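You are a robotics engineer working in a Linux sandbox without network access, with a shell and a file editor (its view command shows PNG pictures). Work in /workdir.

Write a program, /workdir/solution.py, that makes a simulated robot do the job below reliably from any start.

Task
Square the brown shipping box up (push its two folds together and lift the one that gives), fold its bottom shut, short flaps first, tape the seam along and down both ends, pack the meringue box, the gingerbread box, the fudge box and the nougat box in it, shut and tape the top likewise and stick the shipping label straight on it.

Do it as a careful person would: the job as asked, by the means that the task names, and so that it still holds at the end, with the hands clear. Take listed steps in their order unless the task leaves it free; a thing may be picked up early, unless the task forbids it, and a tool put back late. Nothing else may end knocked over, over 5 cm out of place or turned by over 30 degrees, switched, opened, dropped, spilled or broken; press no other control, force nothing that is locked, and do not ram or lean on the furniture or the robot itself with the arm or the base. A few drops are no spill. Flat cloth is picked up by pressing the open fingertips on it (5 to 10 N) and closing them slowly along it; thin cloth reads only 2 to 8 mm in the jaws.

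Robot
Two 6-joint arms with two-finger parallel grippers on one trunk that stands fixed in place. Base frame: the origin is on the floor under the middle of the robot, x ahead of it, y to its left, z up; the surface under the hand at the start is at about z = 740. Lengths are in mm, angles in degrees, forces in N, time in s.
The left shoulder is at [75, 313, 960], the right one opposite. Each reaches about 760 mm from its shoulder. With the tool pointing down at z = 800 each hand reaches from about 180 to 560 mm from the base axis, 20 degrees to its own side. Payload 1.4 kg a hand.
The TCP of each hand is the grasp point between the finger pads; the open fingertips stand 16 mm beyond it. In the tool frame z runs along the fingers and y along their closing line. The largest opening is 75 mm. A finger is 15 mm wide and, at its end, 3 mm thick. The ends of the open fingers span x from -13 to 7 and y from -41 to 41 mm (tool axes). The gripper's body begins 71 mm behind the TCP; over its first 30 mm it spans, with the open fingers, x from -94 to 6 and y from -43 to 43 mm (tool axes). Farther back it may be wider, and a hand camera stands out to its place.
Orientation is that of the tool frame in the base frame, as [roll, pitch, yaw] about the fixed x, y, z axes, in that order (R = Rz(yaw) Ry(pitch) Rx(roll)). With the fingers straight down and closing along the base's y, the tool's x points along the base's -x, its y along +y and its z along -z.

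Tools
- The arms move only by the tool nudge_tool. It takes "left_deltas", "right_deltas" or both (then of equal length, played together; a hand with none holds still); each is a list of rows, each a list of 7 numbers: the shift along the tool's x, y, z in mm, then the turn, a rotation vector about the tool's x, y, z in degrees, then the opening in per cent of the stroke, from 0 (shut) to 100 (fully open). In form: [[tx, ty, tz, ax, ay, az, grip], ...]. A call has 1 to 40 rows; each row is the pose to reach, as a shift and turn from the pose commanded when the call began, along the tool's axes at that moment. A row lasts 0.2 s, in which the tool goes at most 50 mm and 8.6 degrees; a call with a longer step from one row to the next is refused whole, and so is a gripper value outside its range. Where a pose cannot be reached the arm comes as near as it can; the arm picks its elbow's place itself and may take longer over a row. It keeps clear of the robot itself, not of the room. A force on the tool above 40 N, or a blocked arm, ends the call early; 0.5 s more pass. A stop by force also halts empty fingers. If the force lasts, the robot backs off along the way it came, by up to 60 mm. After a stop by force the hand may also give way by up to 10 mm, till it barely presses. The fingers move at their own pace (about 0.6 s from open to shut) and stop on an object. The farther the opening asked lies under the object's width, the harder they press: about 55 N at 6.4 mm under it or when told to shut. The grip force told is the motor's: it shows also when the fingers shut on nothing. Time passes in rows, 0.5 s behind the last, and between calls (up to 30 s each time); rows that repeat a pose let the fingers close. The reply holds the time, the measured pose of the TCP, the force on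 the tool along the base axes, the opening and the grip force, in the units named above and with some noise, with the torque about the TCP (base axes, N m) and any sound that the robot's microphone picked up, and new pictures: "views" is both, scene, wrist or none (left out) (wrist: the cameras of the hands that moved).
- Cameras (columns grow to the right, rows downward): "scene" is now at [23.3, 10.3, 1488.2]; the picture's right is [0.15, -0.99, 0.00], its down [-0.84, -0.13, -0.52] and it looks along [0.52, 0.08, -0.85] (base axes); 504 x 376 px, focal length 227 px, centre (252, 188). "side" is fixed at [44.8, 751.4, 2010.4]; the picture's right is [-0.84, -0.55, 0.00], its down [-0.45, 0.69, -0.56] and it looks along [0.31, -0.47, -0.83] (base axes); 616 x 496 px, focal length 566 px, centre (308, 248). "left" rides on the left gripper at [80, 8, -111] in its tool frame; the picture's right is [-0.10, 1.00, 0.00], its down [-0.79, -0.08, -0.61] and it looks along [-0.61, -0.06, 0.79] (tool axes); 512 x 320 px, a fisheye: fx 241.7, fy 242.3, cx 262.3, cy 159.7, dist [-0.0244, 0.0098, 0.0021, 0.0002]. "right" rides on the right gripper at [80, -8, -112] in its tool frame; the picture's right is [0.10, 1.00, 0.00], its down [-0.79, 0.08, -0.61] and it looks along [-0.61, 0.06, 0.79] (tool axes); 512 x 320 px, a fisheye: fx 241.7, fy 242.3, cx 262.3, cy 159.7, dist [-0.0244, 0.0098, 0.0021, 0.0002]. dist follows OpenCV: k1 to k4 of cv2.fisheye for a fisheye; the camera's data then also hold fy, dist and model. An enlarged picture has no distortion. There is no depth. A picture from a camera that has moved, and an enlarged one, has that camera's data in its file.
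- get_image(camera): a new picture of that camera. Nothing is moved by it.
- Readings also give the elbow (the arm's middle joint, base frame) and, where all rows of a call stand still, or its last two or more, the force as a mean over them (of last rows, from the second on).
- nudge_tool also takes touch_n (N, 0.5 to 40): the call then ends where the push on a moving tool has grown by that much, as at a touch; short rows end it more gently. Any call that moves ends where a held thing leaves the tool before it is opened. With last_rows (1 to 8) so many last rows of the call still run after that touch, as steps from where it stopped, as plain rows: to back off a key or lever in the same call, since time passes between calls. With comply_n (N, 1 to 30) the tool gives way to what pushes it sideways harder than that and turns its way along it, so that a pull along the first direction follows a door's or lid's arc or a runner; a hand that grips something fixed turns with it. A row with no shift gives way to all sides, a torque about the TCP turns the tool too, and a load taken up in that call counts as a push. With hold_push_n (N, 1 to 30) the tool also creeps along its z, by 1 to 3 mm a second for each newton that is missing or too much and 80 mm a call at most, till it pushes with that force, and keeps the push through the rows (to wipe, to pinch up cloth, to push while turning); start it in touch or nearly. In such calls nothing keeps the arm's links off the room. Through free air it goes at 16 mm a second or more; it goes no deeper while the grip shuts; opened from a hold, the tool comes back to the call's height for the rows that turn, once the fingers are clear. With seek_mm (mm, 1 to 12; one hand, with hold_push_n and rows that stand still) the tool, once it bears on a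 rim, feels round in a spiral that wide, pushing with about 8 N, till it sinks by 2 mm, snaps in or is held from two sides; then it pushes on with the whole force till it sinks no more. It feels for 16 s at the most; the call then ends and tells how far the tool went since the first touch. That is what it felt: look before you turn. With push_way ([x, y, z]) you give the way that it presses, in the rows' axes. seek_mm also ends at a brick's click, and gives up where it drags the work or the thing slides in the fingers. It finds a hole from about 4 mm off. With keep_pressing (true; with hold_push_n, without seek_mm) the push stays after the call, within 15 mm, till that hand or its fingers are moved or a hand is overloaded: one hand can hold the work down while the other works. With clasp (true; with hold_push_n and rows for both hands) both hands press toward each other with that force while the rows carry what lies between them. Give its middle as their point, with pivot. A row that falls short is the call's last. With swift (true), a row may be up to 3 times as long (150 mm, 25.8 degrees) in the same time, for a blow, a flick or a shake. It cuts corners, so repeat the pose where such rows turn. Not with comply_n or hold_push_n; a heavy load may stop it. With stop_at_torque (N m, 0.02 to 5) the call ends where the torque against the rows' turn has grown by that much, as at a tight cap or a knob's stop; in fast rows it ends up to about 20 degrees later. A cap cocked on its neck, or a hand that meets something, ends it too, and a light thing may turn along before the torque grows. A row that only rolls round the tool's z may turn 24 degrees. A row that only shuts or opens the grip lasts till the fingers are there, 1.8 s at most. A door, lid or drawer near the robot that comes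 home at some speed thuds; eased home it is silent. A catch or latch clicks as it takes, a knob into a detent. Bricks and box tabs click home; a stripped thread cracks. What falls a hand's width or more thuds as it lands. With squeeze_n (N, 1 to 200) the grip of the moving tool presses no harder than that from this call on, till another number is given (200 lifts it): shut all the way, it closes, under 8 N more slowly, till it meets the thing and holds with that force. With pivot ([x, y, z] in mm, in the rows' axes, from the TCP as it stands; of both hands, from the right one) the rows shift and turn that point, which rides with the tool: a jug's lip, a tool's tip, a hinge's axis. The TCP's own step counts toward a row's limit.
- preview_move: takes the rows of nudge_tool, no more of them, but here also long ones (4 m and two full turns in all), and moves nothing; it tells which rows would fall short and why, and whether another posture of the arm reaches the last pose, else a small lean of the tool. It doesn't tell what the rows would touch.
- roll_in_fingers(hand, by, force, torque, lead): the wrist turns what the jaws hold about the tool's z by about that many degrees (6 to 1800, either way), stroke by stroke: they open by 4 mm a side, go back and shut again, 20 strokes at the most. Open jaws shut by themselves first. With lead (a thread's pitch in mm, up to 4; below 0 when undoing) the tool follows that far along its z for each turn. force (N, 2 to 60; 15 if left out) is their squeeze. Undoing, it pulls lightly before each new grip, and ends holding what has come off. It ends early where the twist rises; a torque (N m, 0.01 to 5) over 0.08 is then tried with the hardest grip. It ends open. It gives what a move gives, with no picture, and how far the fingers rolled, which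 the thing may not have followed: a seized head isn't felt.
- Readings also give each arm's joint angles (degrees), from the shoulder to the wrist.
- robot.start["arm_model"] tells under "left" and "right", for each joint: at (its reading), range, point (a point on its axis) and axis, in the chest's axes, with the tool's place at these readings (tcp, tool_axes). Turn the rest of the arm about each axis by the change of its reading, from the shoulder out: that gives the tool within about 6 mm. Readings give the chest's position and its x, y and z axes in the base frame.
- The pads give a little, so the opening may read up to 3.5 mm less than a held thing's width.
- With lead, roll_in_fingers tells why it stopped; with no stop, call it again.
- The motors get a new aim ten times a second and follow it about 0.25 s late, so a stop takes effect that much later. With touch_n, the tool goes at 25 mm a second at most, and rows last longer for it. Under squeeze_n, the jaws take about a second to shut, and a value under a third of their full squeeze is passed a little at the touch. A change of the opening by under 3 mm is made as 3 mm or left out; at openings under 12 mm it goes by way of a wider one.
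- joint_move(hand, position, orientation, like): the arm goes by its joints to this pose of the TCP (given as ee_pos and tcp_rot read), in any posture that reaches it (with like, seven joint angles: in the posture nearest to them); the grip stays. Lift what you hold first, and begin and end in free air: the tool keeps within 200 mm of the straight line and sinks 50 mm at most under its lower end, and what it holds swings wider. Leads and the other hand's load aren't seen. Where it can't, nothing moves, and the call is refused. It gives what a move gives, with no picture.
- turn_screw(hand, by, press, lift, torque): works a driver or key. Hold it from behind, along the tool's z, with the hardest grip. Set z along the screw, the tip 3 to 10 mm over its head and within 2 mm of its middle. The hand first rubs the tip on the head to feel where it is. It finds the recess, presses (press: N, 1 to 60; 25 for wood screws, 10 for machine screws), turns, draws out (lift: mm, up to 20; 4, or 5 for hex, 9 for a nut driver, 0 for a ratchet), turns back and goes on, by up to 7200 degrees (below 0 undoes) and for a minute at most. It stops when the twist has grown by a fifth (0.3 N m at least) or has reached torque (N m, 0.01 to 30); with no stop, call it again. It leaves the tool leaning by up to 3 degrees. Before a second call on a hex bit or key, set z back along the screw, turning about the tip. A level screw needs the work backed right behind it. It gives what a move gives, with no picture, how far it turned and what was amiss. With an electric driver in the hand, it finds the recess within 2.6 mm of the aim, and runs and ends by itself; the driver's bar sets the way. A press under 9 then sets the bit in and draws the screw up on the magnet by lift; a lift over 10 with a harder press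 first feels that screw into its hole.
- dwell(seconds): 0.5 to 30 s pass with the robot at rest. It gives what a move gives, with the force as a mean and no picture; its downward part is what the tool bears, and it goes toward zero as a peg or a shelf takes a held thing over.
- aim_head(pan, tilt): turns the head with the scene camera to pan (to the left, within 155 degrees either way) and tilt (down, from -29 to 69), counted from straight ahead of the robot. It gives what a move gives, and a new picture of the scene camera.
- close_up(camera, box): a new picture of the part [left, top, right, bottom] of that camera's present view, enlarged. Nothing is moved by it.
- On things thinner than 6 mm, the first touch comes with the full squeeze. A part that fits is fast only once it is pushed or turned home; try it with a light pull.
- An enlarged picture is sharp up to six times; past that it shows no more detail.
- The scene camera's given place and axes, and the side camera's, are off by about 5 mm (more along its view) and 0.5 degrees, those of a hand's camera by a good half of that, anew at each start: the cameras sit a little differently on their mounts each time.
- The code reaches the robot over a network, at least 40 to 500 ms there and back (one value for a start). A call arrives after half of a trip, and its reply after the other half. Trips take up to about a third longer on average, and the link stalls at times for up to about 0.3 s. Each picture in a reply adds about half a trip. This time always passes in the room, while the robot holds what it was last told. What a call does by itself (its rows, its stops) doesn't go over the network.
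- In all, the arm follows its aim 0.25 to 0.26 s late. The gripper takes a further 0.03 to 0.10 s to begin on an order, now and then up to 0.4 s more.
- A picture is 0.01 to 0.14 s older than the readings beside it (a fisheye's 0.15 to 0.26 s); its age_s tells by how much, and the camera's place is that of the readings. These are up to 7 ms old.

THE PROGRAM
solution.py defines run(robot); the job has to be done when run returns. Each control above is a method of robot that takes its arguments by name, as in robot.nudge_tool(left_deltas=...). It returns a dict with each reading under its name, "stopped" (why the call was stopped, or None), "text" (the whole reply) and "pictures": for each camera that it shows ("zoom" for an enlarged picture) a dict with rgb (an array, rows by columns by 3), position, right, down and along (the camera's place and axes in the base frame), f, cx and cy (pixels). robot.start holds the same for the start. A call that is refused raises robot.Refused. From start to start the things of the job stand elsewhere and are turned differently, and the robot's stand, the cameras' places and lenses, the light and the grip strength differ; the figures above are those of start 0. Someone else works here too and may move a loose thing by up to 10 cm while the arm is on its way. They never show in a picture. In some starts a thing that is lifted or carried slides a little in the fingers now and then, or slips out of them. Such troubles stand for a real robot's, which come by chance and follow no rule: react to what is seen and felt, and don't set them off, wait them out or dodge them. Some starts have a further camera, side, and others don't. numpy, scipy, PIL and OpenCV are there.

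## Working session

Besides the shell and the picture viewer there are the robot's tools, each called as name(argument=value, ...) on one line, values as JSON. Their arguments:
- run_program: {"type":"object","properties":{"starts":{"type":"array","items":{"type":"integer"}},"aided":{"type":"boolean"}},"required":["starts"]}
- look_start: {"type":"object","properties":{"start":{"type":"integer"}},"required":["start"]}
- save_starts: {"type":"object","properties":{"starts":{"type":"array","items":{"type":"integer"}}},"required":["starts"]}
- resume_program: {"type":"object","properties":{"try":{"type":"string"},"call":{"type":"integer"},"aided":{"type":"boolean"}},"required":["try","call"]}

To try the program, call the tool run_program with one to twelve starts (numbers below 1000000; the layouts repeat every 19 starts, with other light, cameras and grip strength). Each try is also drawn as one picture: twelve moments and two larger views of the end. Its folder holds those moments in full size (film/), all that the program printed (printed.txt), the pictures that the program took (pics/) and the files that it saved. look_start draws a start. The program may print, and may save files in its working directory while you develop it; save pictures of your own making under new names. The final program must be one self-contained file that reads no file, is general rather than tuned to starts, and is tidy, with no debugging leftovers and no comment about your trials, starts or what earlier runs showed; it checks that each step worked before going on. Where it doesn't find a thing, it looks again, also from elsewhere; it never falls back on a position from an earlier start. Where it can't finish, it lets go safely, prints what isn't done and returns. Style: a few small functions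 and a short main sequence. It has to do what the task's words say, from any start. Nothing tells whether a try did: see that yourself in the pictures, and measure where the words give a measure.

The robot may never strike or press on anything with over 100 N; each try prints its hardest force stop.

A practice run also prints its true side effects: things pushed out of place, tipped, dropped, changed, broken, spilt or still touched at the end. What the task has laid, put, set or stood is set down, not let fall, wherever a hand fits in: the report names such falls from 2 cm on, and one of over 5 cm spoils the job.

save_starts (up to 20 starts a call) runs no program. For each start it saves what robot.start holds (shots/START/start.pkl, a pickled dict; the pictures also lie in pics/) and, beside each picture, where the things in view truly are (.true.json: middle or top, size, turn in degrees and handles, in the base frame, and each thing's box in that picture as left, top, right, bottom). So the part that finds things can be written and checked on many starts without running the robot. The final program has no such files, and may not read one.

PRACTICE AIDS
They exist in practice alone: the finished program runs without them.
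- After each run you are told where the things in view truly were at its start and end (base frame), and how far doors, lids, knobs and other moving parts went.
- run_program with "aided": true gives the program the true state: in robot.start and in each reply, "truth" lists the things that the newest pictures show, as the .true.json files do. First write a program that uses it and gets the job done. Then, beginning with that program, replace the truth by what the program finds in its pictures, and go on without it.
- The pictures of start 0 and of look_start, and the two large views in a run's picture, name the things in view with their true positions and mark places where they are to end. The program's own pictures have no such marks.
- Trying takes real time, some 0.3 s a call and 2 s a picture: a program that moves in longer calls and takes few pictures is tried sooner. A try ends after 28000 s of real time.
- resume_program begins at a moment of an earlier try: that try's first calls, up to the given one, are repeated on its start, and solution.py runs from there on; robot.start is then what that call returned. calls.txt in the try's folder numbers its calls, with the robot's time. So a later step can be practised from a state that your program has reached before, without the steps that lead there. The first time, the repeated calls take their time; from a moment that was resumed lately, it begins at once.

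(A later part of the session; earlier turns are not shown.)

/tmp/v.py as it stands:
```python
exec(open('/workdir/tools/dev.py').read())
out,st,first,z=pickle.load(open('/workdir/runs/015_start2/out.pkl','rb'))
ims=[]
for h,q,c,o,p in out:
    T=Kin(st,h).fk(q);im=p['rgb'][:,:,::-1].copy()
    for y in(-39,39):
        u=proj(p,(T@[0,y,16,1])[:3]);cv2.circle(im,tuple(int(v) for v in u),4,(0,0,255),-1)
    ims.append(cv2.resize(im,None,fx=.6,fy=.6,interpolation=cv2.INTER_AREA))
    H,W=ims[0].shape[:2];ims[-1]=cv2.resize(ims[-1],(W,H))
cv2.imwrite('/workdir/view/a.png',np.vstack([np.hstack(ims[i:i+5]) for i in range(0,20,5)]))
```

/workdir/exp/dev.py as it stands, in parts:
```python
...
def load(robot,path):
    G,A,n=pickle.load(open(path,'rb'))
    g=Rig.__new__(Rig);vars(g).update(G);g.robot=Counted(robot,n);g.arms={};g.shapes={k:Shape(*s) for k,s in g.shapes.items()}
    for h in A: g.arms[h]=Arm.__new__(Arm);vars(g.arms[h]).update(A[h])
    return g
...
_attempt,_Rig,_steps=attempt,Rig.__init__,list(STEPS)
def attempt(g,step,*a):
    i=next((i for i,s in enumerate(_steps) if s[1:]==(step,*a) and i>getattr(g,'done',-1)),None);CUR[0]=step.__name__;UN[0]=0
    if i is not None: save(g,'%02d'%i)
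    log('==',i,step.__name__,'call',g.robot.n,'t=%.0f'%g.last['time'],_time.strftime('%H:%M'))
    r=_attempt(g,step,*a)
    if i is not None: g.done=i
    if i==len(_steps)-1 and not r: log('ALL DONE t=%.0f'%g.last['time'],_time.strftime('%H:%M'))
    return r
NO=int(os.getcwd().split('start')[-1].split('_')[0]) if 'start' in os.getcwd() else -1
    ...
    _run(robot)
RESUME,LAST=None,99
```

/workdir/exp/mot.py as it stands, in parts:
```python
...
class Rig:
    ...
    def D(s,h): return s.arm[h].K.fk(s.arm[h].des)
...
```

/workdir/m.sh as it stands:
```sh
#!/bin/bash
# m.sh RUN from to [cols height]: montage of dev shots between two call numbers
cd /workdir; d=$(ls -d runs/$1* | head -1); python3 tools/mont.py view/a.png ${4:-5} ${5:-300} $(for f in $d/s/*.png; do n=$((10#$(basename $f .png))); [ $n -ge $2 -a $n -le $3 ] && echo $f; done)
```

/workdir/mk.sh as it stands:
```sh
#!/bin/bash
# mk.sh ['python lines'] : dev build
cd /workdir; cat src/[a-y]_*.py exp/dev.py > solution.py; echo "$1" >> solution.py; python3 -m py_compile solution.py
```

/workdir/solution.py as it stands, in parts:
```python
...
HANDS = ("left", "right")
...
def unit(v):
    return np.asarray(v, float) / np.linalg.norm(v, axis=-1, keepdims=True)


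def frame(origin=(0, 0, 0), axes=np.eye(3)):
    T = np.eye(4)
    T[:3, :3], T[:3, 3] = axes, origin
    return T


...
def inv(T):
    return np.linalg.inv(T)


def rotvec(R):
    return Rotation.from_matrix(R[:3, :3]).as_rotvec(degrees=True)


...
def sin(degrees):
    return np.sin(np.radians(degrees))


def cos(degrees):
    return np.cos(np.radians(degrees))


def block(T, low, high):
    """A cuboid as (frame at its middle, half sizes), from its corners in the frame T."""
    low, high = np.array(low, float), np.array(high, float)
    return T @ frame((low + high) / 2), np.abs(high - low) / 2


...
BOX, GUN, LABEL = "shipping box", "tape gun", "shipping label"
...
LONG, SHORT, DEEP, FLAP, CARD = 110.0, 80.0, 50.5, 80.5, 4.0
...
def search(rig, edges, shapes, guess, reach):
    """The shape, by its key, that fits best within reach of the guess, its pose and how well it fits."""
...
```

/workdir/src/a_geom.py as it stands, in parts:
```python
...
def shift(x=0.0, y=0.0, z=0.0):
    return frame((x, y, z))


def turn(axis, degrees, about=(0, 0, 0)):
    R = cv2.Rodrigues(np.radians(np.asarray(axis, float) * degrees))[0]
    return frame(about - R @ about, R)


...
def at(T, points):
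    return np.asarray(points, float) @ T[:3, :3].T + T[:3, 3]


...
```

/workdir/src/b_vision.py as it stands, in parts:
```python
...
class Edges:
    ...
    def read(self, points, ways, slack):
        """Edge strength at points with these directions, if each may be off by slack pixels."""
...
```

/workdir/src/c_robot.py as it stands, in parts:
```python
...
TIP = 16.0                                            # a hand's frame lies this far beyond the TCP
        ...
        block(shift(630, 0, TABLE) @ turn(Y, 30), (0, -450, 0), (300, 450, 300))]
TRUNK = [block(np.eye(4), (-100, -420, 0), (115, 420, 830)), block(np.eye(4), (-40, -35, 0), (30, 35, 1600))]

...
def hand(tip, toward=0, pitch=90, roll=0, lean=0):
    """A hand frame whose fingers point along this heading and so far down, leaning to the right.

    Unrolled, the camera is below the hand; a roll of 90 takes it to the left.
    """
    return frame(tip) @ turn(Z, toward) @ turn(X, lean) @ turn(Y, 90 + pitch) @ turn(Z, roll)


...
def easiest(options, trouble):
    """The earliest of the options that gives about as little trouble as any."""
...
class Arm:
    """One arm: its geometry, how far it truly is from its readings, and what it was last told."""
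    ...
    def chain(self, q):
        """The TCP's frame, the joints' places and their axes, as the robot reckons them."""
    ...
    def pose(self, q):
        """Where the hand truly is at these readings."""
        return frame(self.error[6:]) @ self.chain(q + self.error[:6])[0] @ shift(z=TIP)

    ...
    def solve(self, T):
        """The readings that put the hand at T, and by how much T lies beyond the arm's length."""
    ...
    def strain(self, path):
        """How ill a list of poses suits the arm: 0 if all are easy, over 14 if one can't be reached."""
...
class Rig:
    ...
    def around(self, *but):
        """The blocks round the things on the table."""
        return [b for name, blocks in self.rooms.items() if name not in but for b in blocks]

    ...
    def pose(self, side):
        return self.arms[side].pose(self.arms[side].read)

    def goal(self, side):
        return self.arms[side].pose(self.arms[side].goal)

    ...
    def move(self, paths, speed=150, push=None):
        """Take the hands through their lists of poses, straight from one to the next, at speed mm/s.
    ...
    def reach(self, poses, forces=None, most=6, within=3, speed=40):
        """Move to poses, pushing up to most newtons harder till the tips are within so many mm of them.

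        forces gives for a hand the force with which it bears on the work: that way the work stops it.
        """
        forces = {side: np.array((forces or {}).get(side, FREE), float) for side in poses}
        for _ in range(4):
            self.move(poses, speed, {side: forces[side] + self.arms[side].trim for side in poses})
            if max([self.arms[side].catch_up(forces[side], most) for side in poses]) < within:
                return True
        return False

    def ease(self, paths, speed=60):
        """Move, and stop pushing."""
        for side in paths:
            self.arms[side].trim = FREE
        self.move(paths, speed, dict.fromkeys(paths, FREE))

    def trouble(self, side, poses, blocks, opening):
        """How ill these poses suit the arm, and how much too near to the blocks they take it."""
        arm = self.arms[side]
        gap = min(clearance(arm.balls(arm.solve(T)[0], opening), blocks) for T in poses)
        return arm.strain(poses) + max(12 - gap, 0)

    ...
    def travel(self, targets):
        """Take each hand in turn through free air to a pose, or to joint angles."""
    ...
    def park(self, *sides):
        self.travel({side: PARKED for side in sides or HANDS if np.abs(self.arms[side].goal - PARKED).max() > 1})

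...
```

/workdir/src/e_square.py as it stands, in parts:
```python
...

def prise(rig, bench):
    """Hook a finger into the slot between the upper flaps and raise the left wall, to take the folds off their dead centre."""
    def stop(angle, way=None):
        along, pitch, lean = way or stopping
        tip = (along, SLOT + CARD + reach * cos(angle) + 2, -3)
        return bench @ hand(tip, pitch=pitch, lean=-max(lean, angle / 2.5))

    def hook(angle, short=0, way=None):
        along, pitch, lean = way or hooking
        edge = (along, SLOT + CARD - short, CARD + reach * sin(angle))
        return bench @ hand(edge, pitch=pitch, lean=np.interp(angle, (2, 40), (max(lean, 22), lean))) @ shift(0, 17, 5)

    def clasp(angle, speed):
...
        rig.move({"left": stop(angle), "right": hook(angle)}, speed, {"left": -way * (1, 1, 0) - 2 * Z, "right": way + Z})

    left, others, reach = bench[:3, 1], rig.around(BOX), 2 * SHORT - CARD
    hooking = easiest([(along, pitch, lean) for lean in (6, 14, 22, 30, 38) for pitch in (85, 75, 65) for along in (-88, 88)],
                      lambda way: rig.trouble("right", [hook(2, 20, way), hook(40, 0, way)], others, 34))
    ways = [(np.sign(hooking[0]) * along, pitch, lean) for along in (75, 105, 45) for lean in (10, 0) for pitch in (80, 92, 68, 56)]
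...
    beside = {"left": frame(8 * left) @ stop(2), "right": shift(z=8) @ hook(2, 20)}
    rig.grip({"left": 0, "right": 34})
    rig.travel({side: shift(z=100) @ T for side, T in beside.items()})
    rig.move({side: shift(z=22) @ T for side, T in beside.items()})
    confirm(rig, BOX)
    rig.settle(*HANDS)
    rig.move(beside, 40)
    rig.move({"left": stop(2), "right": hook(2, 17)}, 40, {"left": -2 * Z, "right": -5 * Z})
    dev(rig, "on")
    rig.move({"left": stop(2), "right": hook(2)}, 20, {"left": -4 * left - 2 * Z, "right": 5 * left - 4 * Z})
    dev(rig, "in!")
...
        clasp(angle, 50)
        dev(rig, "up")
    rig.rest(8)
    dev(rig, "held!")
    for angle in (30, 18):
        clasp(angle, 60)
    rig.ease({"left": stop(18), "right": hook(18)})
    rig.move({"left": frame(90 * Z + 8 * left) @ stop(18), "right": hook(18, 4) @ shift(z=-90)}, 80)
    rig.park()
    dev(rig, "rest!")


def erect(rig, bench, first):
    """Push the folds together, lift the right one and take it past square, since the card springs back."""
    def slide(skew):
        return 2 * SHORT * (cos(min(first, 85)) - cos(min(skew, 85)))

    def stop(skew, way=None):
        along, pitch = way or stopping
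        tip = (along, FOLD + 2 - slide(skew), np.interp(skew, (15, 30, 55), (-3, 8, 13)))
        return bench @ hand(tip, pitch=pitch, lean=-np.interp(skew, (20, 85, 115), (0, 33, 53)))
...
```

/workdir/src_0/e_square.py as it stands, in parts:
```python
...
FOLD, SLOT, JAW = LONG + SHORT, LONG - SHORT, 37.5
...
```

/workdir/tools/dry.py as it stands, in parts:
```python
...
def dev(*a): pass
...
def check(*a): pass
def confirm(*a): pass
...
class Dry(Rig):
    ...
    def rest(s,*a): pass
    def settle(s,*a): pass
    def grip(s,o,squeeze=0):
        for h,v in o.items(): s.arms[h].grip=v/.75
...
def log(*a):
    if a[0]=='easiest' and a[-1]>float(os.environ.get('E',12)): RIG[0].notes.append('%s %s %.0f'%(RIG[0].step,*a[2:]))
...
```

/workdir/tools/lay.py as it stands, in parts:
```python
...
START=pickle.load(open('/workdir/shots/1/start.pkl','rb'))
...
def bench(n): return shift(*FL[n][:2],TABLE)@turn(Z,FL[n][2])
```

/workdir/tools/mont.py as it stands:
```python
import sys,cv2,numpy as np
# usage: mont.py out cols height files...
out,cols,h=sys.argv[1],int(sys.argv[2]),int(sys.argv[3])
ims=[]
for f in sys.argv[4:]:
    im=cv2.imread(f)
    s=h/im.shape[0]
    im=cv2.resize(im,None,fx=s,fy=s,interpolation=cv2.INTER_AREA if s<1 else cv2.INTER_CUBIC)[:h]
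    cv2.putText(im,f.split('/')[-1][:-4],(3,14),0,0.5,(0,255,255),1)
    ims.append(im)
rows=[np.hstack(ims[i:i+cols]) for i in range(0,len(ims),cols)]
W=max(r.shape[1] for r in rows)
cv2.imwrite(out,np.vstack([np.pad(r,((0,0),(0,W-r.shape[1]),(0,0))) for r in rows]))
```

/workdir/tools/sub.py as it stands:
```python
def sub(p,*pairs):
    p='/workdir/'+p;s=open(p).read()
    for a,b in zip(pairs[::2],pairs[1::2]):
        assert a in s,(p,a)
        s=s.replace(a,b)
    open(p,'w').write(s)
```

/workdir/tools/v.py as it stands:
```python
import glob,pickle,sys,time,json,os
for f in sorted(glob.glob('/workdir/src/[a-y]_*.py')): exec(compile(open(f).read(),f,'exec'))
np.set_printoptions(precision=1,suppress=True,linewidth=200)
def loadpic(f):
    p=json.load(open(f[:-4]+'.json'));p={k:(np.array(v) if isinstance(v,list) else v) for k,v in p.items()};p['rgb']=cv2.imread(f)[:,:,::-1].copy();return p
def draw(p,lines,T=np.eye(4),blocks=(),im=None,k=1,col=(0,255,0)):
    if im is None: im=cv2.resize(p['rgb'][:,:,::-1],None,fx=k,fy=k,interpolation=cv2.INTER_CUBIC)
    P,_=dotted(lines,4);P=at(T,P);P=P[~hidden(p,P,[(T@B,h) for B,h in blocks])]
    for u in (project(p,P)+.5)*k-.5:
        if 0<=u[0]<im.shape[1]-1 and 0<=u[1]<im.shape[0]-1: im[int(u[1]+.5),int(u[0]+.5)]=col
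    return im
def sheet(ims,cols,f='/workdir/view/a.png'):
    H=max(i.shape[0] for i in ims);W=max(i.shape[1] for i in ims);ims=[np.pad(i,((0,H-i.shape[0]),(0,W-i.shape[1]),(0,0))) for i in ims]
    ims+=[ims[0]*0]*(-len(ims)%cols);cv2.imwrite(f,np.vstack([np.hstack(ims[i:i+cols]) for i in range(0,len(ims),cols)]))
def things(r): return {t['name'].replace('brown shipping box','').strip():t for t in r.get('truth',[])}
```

View /workdir/view/a.png

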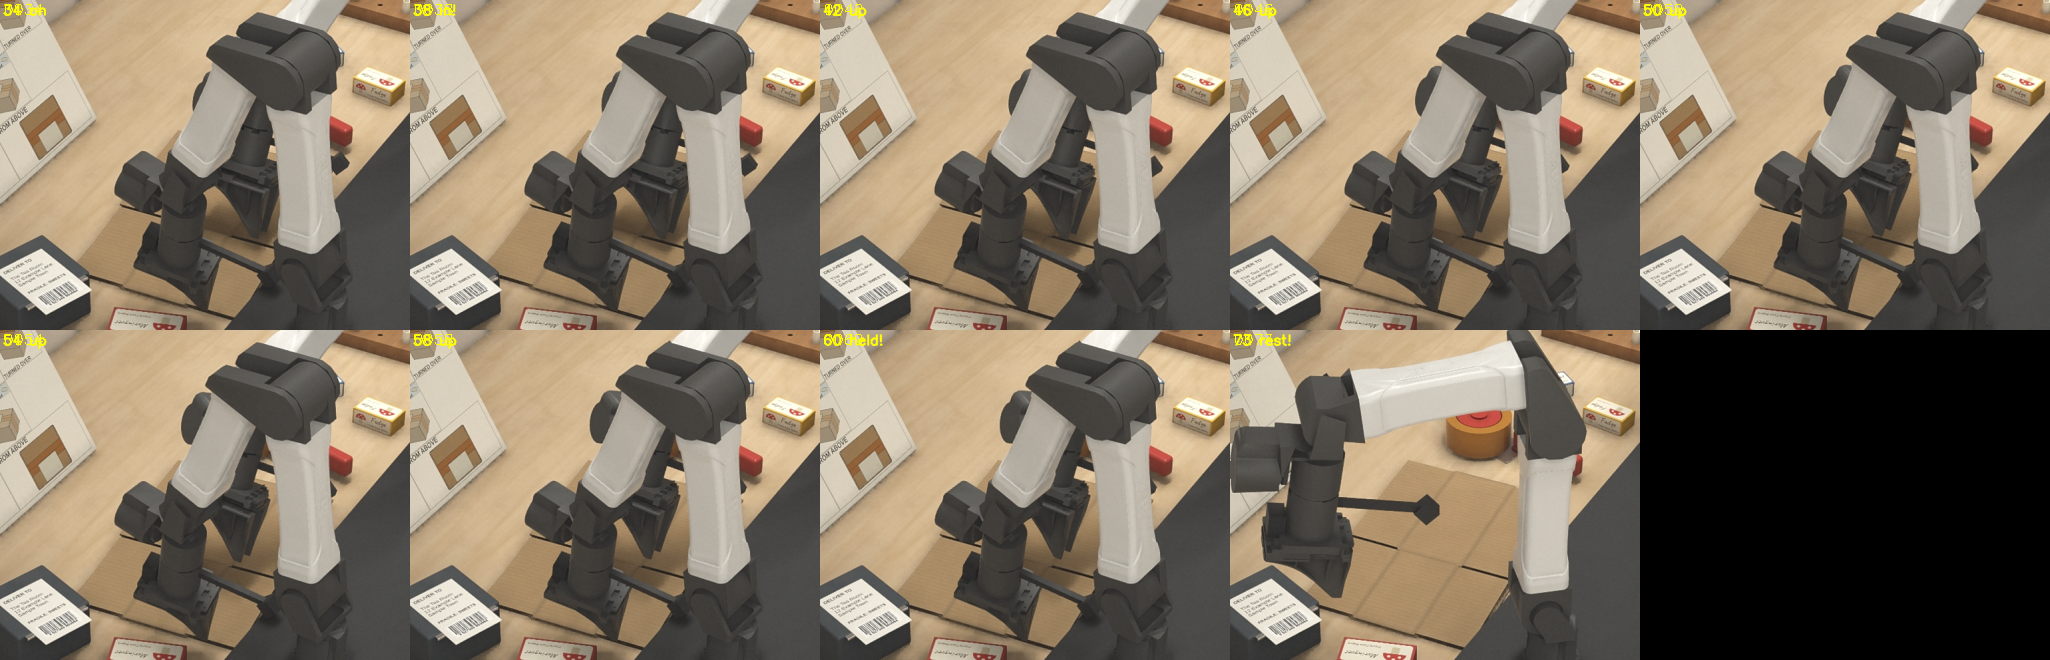

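```bash
cd /workdir; grep -A32 "^== 3" runs/087_start7/log.txt | cut -c1-200; f=$(grep -m1 " on |" runs/087_start7/log.txt | cut -d' ' -f1 | tr -d '#'); ./m.sh 087_start7 $f $((f+22)) 5 330
```

```text
== 3 square_up call 80 t=145 14:50
search 3 [510.3 109.8 740. ] -12.8 0.51
easiest 16 [-88, 65, 22] 4.3
easiest 6 [np.int64(-75), 68, 0] 2.0
confirm shipping box [0.1 1.3 0. ] 0.1 0.59
#94 on | bw=178 lw=2 rw=2 | in [490.0, 194.0, 823.0] -103.0 | tips [480.9 320.5 741.6] [435.3 161.1 760.9] | F [4 2 5] [ -8 -11  11]
#96 in! | bw=178 lw=2 rw=2 | in [494.0, 201.0, 823.0] -103.0 | tips [480.1 318.5 741.4] [440.8 183.  763.8] | F [2 6 7] [-10 -15   7]
#98 up | bw=178 lw=2 rw=2 | in [494.0, 201.0, 823.0] -103.0 | tips [479.5 317.7 740.8] [445.4 198.9 768.4] | F [2 7 5] [-5 -7  1]
#100 up | bw=178 lw=2 rw=2 | in [494.0, 199.0, 823.0] -103.0 | tips [479.2 317.5 740.9] [444.1 197.5 780. ] | F [-8  2  6] [ 0 -2 -4]
#102 up | bw=178 lw=2 rw=2 | in [494.0, 199.0, 823.0] -103.0 | tips [479.7 316.5 741.1] [441.1 192.1 797.7] | F [-7  3  8] [ 0  0 -5]
#104 up | bw=178 lw=2 rw=2 | in [493.0, 191.0, 823.0] -102.0 | tips [477.8 306.9 740.6] [438.3 188.1 812.4] | F [-8  3  8] [ 0  0 -4]
#106 up | bw=178 lw=2 | in [492.0, 180.0, 823.0] -101.0 | tips [477.5 296.6 741.2] [436.5 184.2 826.9] | F [-4  5  8] [ 0 -1 -5]
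#108 held! | bw=178 lw=2 | in [492.0, 180.0, 823.0] -101.0 | tips [477.  294.5 741.1] [436.5 184.3 829.7] | F [-4  6  9] [ 0  0 -4]
#115 rest! |  | in [492.0, 180.0, 823.0] -101.0 | tips [ 260.3  484.6 1000.4] [ 256.9 -500.7 1002.2] | F [ 0  0 -4] [ 5 -3  4]
search 3 [517.2  98.4 740. ] -10.8 0.5
easiest 0 [-15, 85] 0.0
easiest 18 [-38, 62, 22] 3.0
confirm shipping box [0.6 0.2 0. ] 0.1 0.49
#130 squeeze! | bw=178 lw=2 rw=2 | in [492.0, 180.0, 823.0] -101.0 | tips [539.4 293.8 739.4] [454.9 -50.7 765. ] | F [13  5  4] [-4 -3  2]
#132 th12 | bw=178 lw=2 rw=2 | in [492.0, 180.0, 823.0] -101.0 | tips [538.9 291.2 739.5] [459.7 -46.7 791. ] | F [11  4  2] [-1 -2 -4]
#134 th25 | bw=178 lw=2 rw=2 | in [486.0, 145.0, 824.0] -99.0 | tips [530.7 254.5 742. ] [457.8 -48.3 822.4] | F [ 3  1 -2] [-1  0 -5]
search 4 [512.4  64.3 740. ] -10.1 0.45
MISS square_up the folds don't give
#136 miss! | bw=178 lw=2 rw=2 | in [486.0, 145.0, 824.0] -99.0 | tips [530.7 254.5 742. ] [457.8 -48.3 822.4] | F [ 3  1 -2] [-1  0 -5]
search 3 [513.8  60.1 740. ] -8.9 0.48
easiest 10 [-88, 65, 14] 2.7
easiest 0 [np.int64(-75), 80, 10] 0.0
confirm shipping box [-0.3  0.8  0. ] 0.0 0.59
#158 on | bw=178 lw=2 rw=2 | in [489.0, 143.0, 823.0] -99.0 | tips [469.9 269.  740. ] [436.2 105.6 760.4] | F [6 2 4] [-6 -7 13]
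#160 in! | bw=178 lw=2 rw=2 | in [492.0, 153.0, 823.0] -98.0 | tips [469.7 267.7 740.3] [440.1 126.8 761.3] | F [6 6 4] [ -8 -12   8]
#162 up | bw=178 lw=2 rw=2 | in [492.0, 153.0, 824.0] -99.0 | tips [469.3 267.  740.6] [439.6 140.4 762.9] | F [5 7 4] [-7 -8  3]
#164 up | bw=178 lw=2 rw=2 | in [492.0, 152.0, 824.0] -99.0 | tips [469.3 266.8 740.5] [438.9 148.4 776.5] | F [4 7 4] [ 0  0 -4]
#166 up | bw=178 lw=2 rw=2 | in [492.0, 151.0, 823.0] -98.0 | tips [469.6 265.6 740.8] [436.5 142.9 794.1] | F [8 6 4] [ 1 -1 -4]
```

View /workdir/view/a.png

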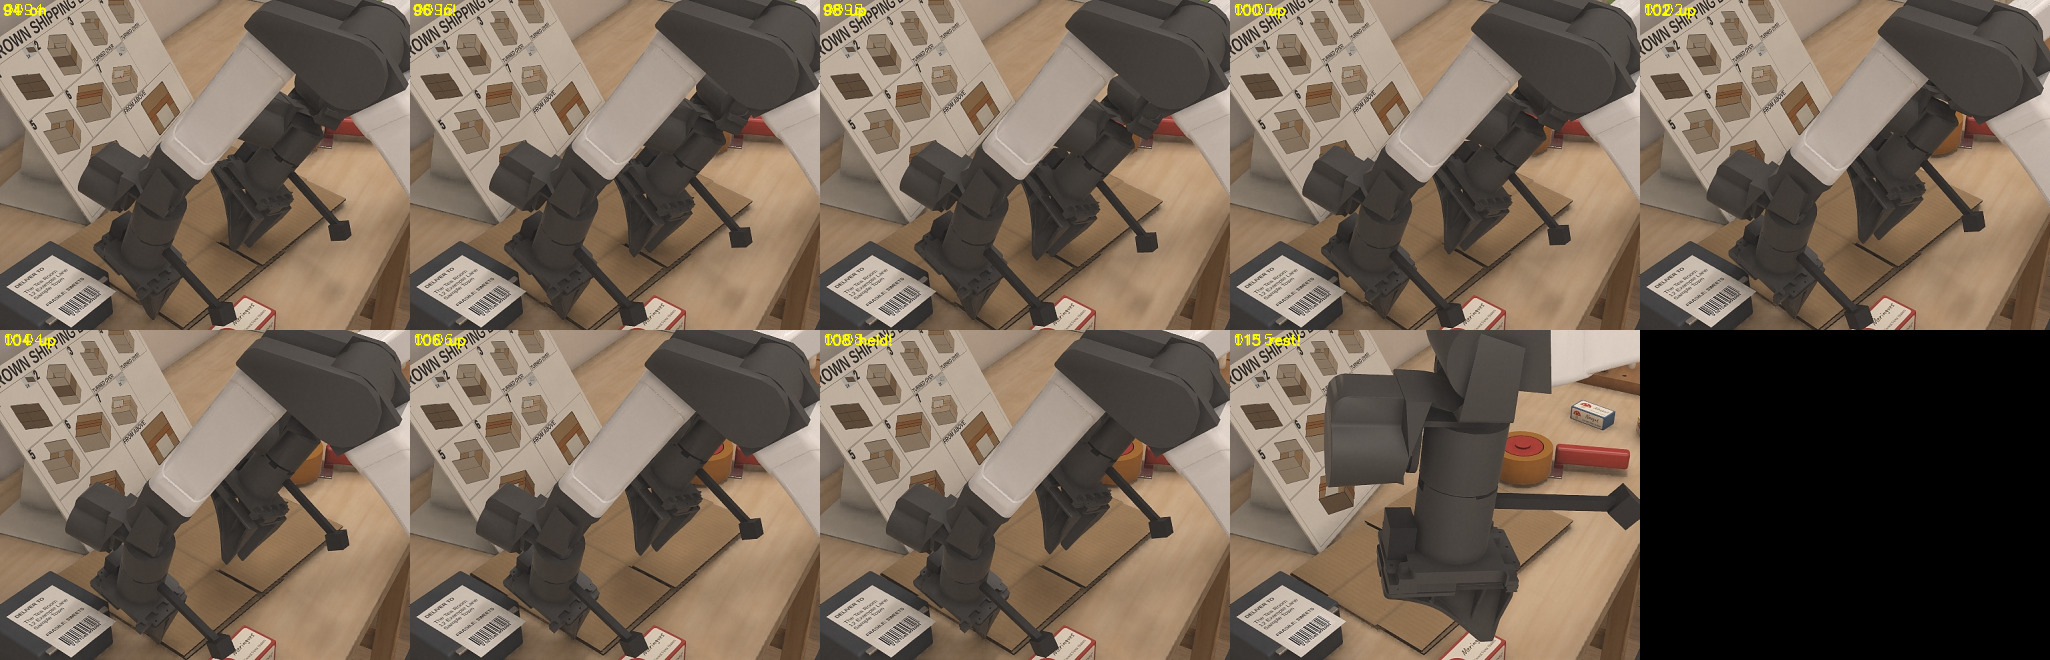

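```bash
cd /workdir; for n in 1 2 4 15; do echo "# $n"; grep -E "^feel|MISS|lifted" runs/086_start$n/log.txt | head -34 | awk '/^feel/{gsub(/[][]/," ");printf "%.0f:(%.0f %.1f %.1f) ",$2,$3,$4,$5;next}{print substr($0,1,40)}'; echo; done
```

```text
# 1
14:(-68 14.1 10.5) 30:(-64 28.2 10.8) 33:(-64 31.7 5.1) #113 lifted! | bw=178 lw=2 rw=2 | in [43
MISS square_up the folds don't give
14:(-69 14.8 10.1) 30:(-65 29.4 10.7) 32:(-62 28.1 11.2) 31:(-63 26.7 10.6) 38:(-65 35.4 11.0) 29:(-69 29.8 9.6) 31:(-67 29.6 10.5) 30:(-67 28.7 10.6) 38:(-63 34.9 10.9) 26:(-67 25.9 10.0) MISS square_up the fingers find no slot 
14:(-68 13.6 10.7) 30:(-62 28.5 11.2) 33:(-62 29.4 8.7) 31:(-68 30.4 2.8) #254 lifted! | bbf=-6 bw=156 lbf=-5 lw=2
MISS square_up the lying box can't be ma
MISS square_up the lying box can't be ma

# 2
14:(-68 15.3 13.6) 30:(-68 28.3 13.9) 33:(-65 30.5 6.4) #109 lifted! | bbf=-5 bw=157 lbf=-4 lw=2
MISS square_up the lying box can't be ma
MISS square_up the lying box can't be ma
MISS square_up the lying box can't be ma
MISS square_up the lying box can't be ma

# 4
14:(-67 13.5 13.1) 30:(-64 26.6 14.0) 34:(-65 31.4 9.5) 31:(-68 29.8 12.6) 36:(-66 32.6 8.9) 29:(-68 28.6 13.0) 32:(-65 28.9 13.2) 31:(-65 27.2 13.7) 39:(-65 33.5 9.1) 29:(-69 28.7 12.8) MISS square_up the fingers find no slot 
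14:(-68 14.4 12.4) 30:(-65 27.1 13.6) 34:(-64 30.2 13.4) 31:(-68 30.8 13.0) 35:(-68 34.3 13.0) 27:(-68 27.1 13.0) 31:(-66 27.7 13.3) 32:(-67 30.5 13.1) 38:(-65 33.4 13.7) 27:(-68 27.4 13.1) MISS square_up the fingers find no slot 
14:(-71 17.3 12.8) 30:(-64 26.8 13.2) 34:(-63 31.8 13.2) 30:(-65 27.0 13.3) 37:(-66 35.5 13.2) 28:(-68 28.7 12.7) 31:(-65 27.4 13.7) 32:(-67 30.5 13.5) 38:(-66 35.7 13.2) 26:(-67 24.5 13.2) MISS square_up the fingers find no slot 
14:(-68 13.0 12.6) 
# 15
14:(-69 15.4 12.8) 30:(-65 28.8 6.3) #103 lifted! | bbf=-6 bw=154 lbf=-6 lw=2
MISS square_up stopped in row 4 (left ha
14:(-68 13.4 13.2) 30:(-62 26.7 13.9) 34:(-65 32.0 12.7) 30:(-64 29.1 13.2) 36:(-67 35.8 12.2) 26:(-67 26.4 13.1) 31:(-64 28.1 13.5) 31:(-63 26.5 13.5) 40:(-64 36.6 13.0) 27:(-68 28.1 13.5) MISS square_up the fingers find no slot 
14:(-69 14.9 12.5) 30:(-65 28.5 13.0) 33:(-63 29.3 13.4) 31:(-63 29.7 13.0) 36:(-64 32.2 13.3) 29:(-67 28.4 12.8) 32:(-66 30.3 13.5) 31:(-65 27.0 13.8) 39:(-65 38.0 13.0) 26:(-67 23.2 12.8) MISS square_up the fingers find no slot 
14:(-68 13.3 13.1) 30:(-64 27.4 13.4) 34:(-64 30.4 13.2) 31:(-69 31.3 12.8) 35:(-63 30.3 13.4) 29:(-69 29.9 12.9) 31:(-65 27.5 13.4) 32:(-66 29.2 13.6) 
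```

```bash
cd /workdir; cat tools/lay.py | head -30; cat > /tmp/t.py <<'E'
exec(open('/workdir/tools/lay.py').read())
a=Arm(START,'left');a.error=np.load('/workdir/cache/2_left.npy')
B=shift(360.5,54.3,740)@turn(Z,6.2)
for z in (-3,19,40,60):
    T=B@hand((-75,192,z),pitch=80,lean=-10);q,_=a.solve(T);R=a.chain(q)[0]@shift(z=TIP)
    print(z,T[:3,3],R[:3,3],at(R,(85,0,-130)),at(R,(0,0,-186)),a.strain(T))
E
python3 /tmp/t.py; grep -B3 -A3 "meet the robot" runs/087_start2/log.txt | head -8 | cut -c1-220
```

```text
exec(open('/workdir/tools/v.py').read())
def log(*a): pass
FL={0:(466,5,-29),1:(478,100,0),2:(366,55,7),3:(444,-25,11),4:(378,-50,0),5:(374,-71,28),6:(359,-114,-29),7:(514,104,-13),8:(426,-157,13),9:(438,53,-34),10:(271,66,8),11:(428,50,0),12:(447,-40,16),13:(347,32,-1),14:(466,-9,17),15:(428,50,0),16:(486,-31,-4),17:(469,-58,16),18:(378,50,0)}
def truth(n):
    T={}
    for f in glob.glob(f'/workdir/shots/{n}/pics/*.true.json'):
        d=json.load(open(f))
        for t in (d if isinstance(d,list) else d['things']): T[t['name']]=t
    return T
START=pickle.load(open('/workdir/shots/1/start.pkl','rb'))
ARM={h:Arm(START,h) for h in HANDS}
def bench(n): return shift(*FL[n][:2],TABLE)@turn(Z,FL[n][2])
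-3 [265.2 237.1 737. ] [272.4 235.2 737.5] [162.4 239.9 847.1] [232.3 264.8 916.8] 0
19 [265.2 237.1 759. ] [272.1 235.2 760. ] [162.1 239.9 869.6] [232.  264.8 939.2] 0
40 [265.2 237.1 780. ] [271.8 235.2 781.4] [161.8 239.9 891. ] [231.7 264.8 960.6] 0
60 [265.2 237.1 800. ] [271.5 235.3 801.8] [161.5 240.  911.3] [231.4 264.9 981. ] 0
search 3 [360.5  54.3 740. ] 6.2 0.48
easiest 0 [-88, 85, 6] 0.0
easiest 0 [np.int64(-75), 80, 10] 0.0
STOP None ["left hand out of reach, approached as far as the arm can: row 3 (row 3: the arm would meet the robot's body; short by 4.0 mm and 0.0 degrees)"]
confirm shipping box [0.4 0.2 0. ] 0.0 0.59
STOP None ["left hand out of reach, approached as far as the arm can: row 1 (row 1: the arm would meet the robot's body; short by 7.0 mm and 1.0 degrees)"]
STOP None ["left hand out of reach, approached as far as the arm can: row 1 (row 1: the arm would meet the robot's body; short by 9.0 mm and 1.0 degrees)"]
#34 on | bw=178 lw=2 rw=2 | in [312.0, 129.0, 823.0] -83.0 | tips [254.7 245.5 759.2] [264.4  72.5 766.8] | F [-1  0  1] [0 0 0]
```

```bash
cd /workdir; python3 - <<'E'
exec(open('tools/sub.py').read())
s=open('src/e_square.py').read()
a=s.index('def prise'); b=s.index('def erect')
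new='''def prise(rig, bench):
    """Hook a finger into the slot between the upper flaps and raise the left wall, to take the folds off their dead centre."""
    def stop(angle, way=None):
        along, pitch, lean = way or stopping
        tip = (along, SLOT + CARD + reach * cos(angle) + 2, -3)
        return bench @ hand(tip, pitch=pitch, lean=-max(lean, angle / 2.5))

    def hook(angle, short=0, way=None):
        along, pitch, lean = way or hooking
        edge = (along, SLOT + CARD - short, CARD + reach * sin(angle))
        return bench @ hand(edge, pitch=pitch, lean=np.interp(angle, (2, 40), (max(lean, 14), lean))) @ shift(0, 24, 5)

    def feel(short):
        above = hook(2, short) @ shift(z=-18)
        rig.move({"right": [above, above, hook(2, short) @ shift(z=7), hook(2, short) @ shift(z=7)]}, 40)
        tip = at(inv(hook(2)), rig.pose("right")[:3, 3])
        log("feel", short, tip)
        return tip[2]

    def clasp(angle):
        way = unit(stop(angle)[:3, 3] - hook(angle)[:3, 3]) * (5 - angle / 20)
        rig.move({"left": stop(angle), "right": hook(angle)}, 50, {"left": -way * (1, 1, 0) - 2 * Z, "right": way + Z * (angle > 2)})

    left, others, reach = bench[:3, 1], rig.around(BOX), 2 * SHORT - CARD
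    hooking = easiest([(along, pitch, lean) for lean in (6, 14, 22, 30, 38) for pitch in (87, 77, 67) for along in (-80, 80)],
                      lambda way: rig.trouble("right", [hook(2, 16, way), hook(40, 0, way)], others, 48))
    ways = [(hooking[0] * part, pitch, lean) for part in (0.9, 1.3, 0.5) for lean in (10, 0) for pitch in (80, 92, 68, 56)]
    stopping = easiest(ways, lambda way: rig.trouble("left", [frame(8 * left) @ stop(2, way), stop(40, way)], others, 0))
    beside = {"left": frame(8 * left) @ stop(2), "right": hook(2, 16) @ shift(z=-18)}
    rig.grip({"left": 0, "right": 48})
    rig.travel({side: shift(z=100) @ T for side, T in beside.items()})
    rig.move({side: shift(z=22) @ T for side, T in beside.items()})
    confirm(rig, BOX)
    rig.settle(*HANDS)
    rig.move(beside, 40)
    top = feel(16)
    check(any(feel(short) > top + 3.5 for short in np.arange(8, -12, -2.5)), "the finger finds no slot in the flat box")
    rig.move({"left": stop(2), "right": rig.goal("right")}, 40)
    dev(rig, "in!")
    for angle in (2, 12, 22, 31, 40):
        clasp(angle)
        dev(rig, "up")
    rig.rest(8)
    dev(rig, "held!")
    for angle in (30, 18):
        clasp(angle)
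    rig.ease({"left": stop(18), "right": hook(18)})
    rig.move({"left": frame(90 * Z + 8 * left) @ stop(18), "right": hook(18, 2) @ shift(z=-90)}, 80)
    rig.park()
    dev(rig, "rest!")


'''
open('src/e_square.py','w').write(s[:a]+new+s[b:])
sub('src/c_robot.py','''block(np.eye(4), (-40, -35, 0), (30, 35, 1600))]''','''block(np.eye(4), (-40, -35, 0), (30, 35, 1600)),
         *(block(shift(y=y), (0, -110, 0), (140, 110, 865)) for y in (-313, 313))]''')
sub('exp/dev.py',"    r=_attempt(g,step,*a)\n","    r=_attempt(g,step,*a)\n    if r: log('GAVE UP')\n","RESUME,LAST=None,99","RESUME,LAST=None,99\ndef tries(n):\n    global TRIES\n    TRIES=n")
sub('src/m_main.py',"for _ in range(4):","for _ in range(TRIES):","def attempt(","TRIES = 4\n\n\ndef attempt(")
E
cat > exp/sv.py <<'E'
import re
def survey(rig):
    a=rig.arms['left']
    for pitch,roll in ((85,0),(60,0),(85,90)):
      for z in (740,800):
        for y in (0,100,170,240,313,400):
            base=inv(a.chain(a.told)[0]);xs=np.arange(350,150,-5)
            Ts=[hand((x,y,z),0,pitch,roll) for x in xs]
            rows=[[*D[:3,3].tolist(),*rotvec(D).tolist(),0] for D in (base@T@shift(z=-TIP) for T in Ts)]
            try: t=rig.robot.preview_move(left_deltas=rows)['text']
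            except Exception as e: t=str(e)
            m=re.search(r'row (\d+): ([^;]*)',t)
            if m: T=Ts[int(m[1])-1];log(pitch,roll,z,y,'x',T[0,3],'cam',at(T,(85,0,-130)),'wrist',at(T,(0,0,-186)),m[2][:50])
            else: log(pitch,roll,z,y,t[:200])
if NO==1: _steps.insert(4,('survey',survey));LAST+=1
E
python3 tools/dry.py 'range(19)' '[3]' | sed 's/3square //g'; ./mk.sh "LAST=3;ALL={'square_up'};TRIES=1
$(cat exp/sv.py)"; sed -i 's/_steps.insert(4,/_steps.insert(3,/' solution.py
```

```text
0 l-reach -7 erect:98; l-limit 0 erect:98 
1 l-mer 5 prise:41 ['[-40.0, 92, 0] 14']
2  
3 r-limit 0 erect:105 
4  
5 r-tap 5 erect:87 
6  
7 l-shi 5 erect:87; l-reach -4 erect:98; l-limit 0 erect:98 
8 r-limit 2 erect:105 
9 l-limit 1 erect:98 
10 l-trunk -26 clasp:28 ['[-72.0, 92, 10] 42']
11  
12  
13  
14 r-tap -1 erect:87 ['[35, 70, 14] 15']
15  
16 l-reach -3 erect:83; l-shi 2 erect:87 
17  
18  
```

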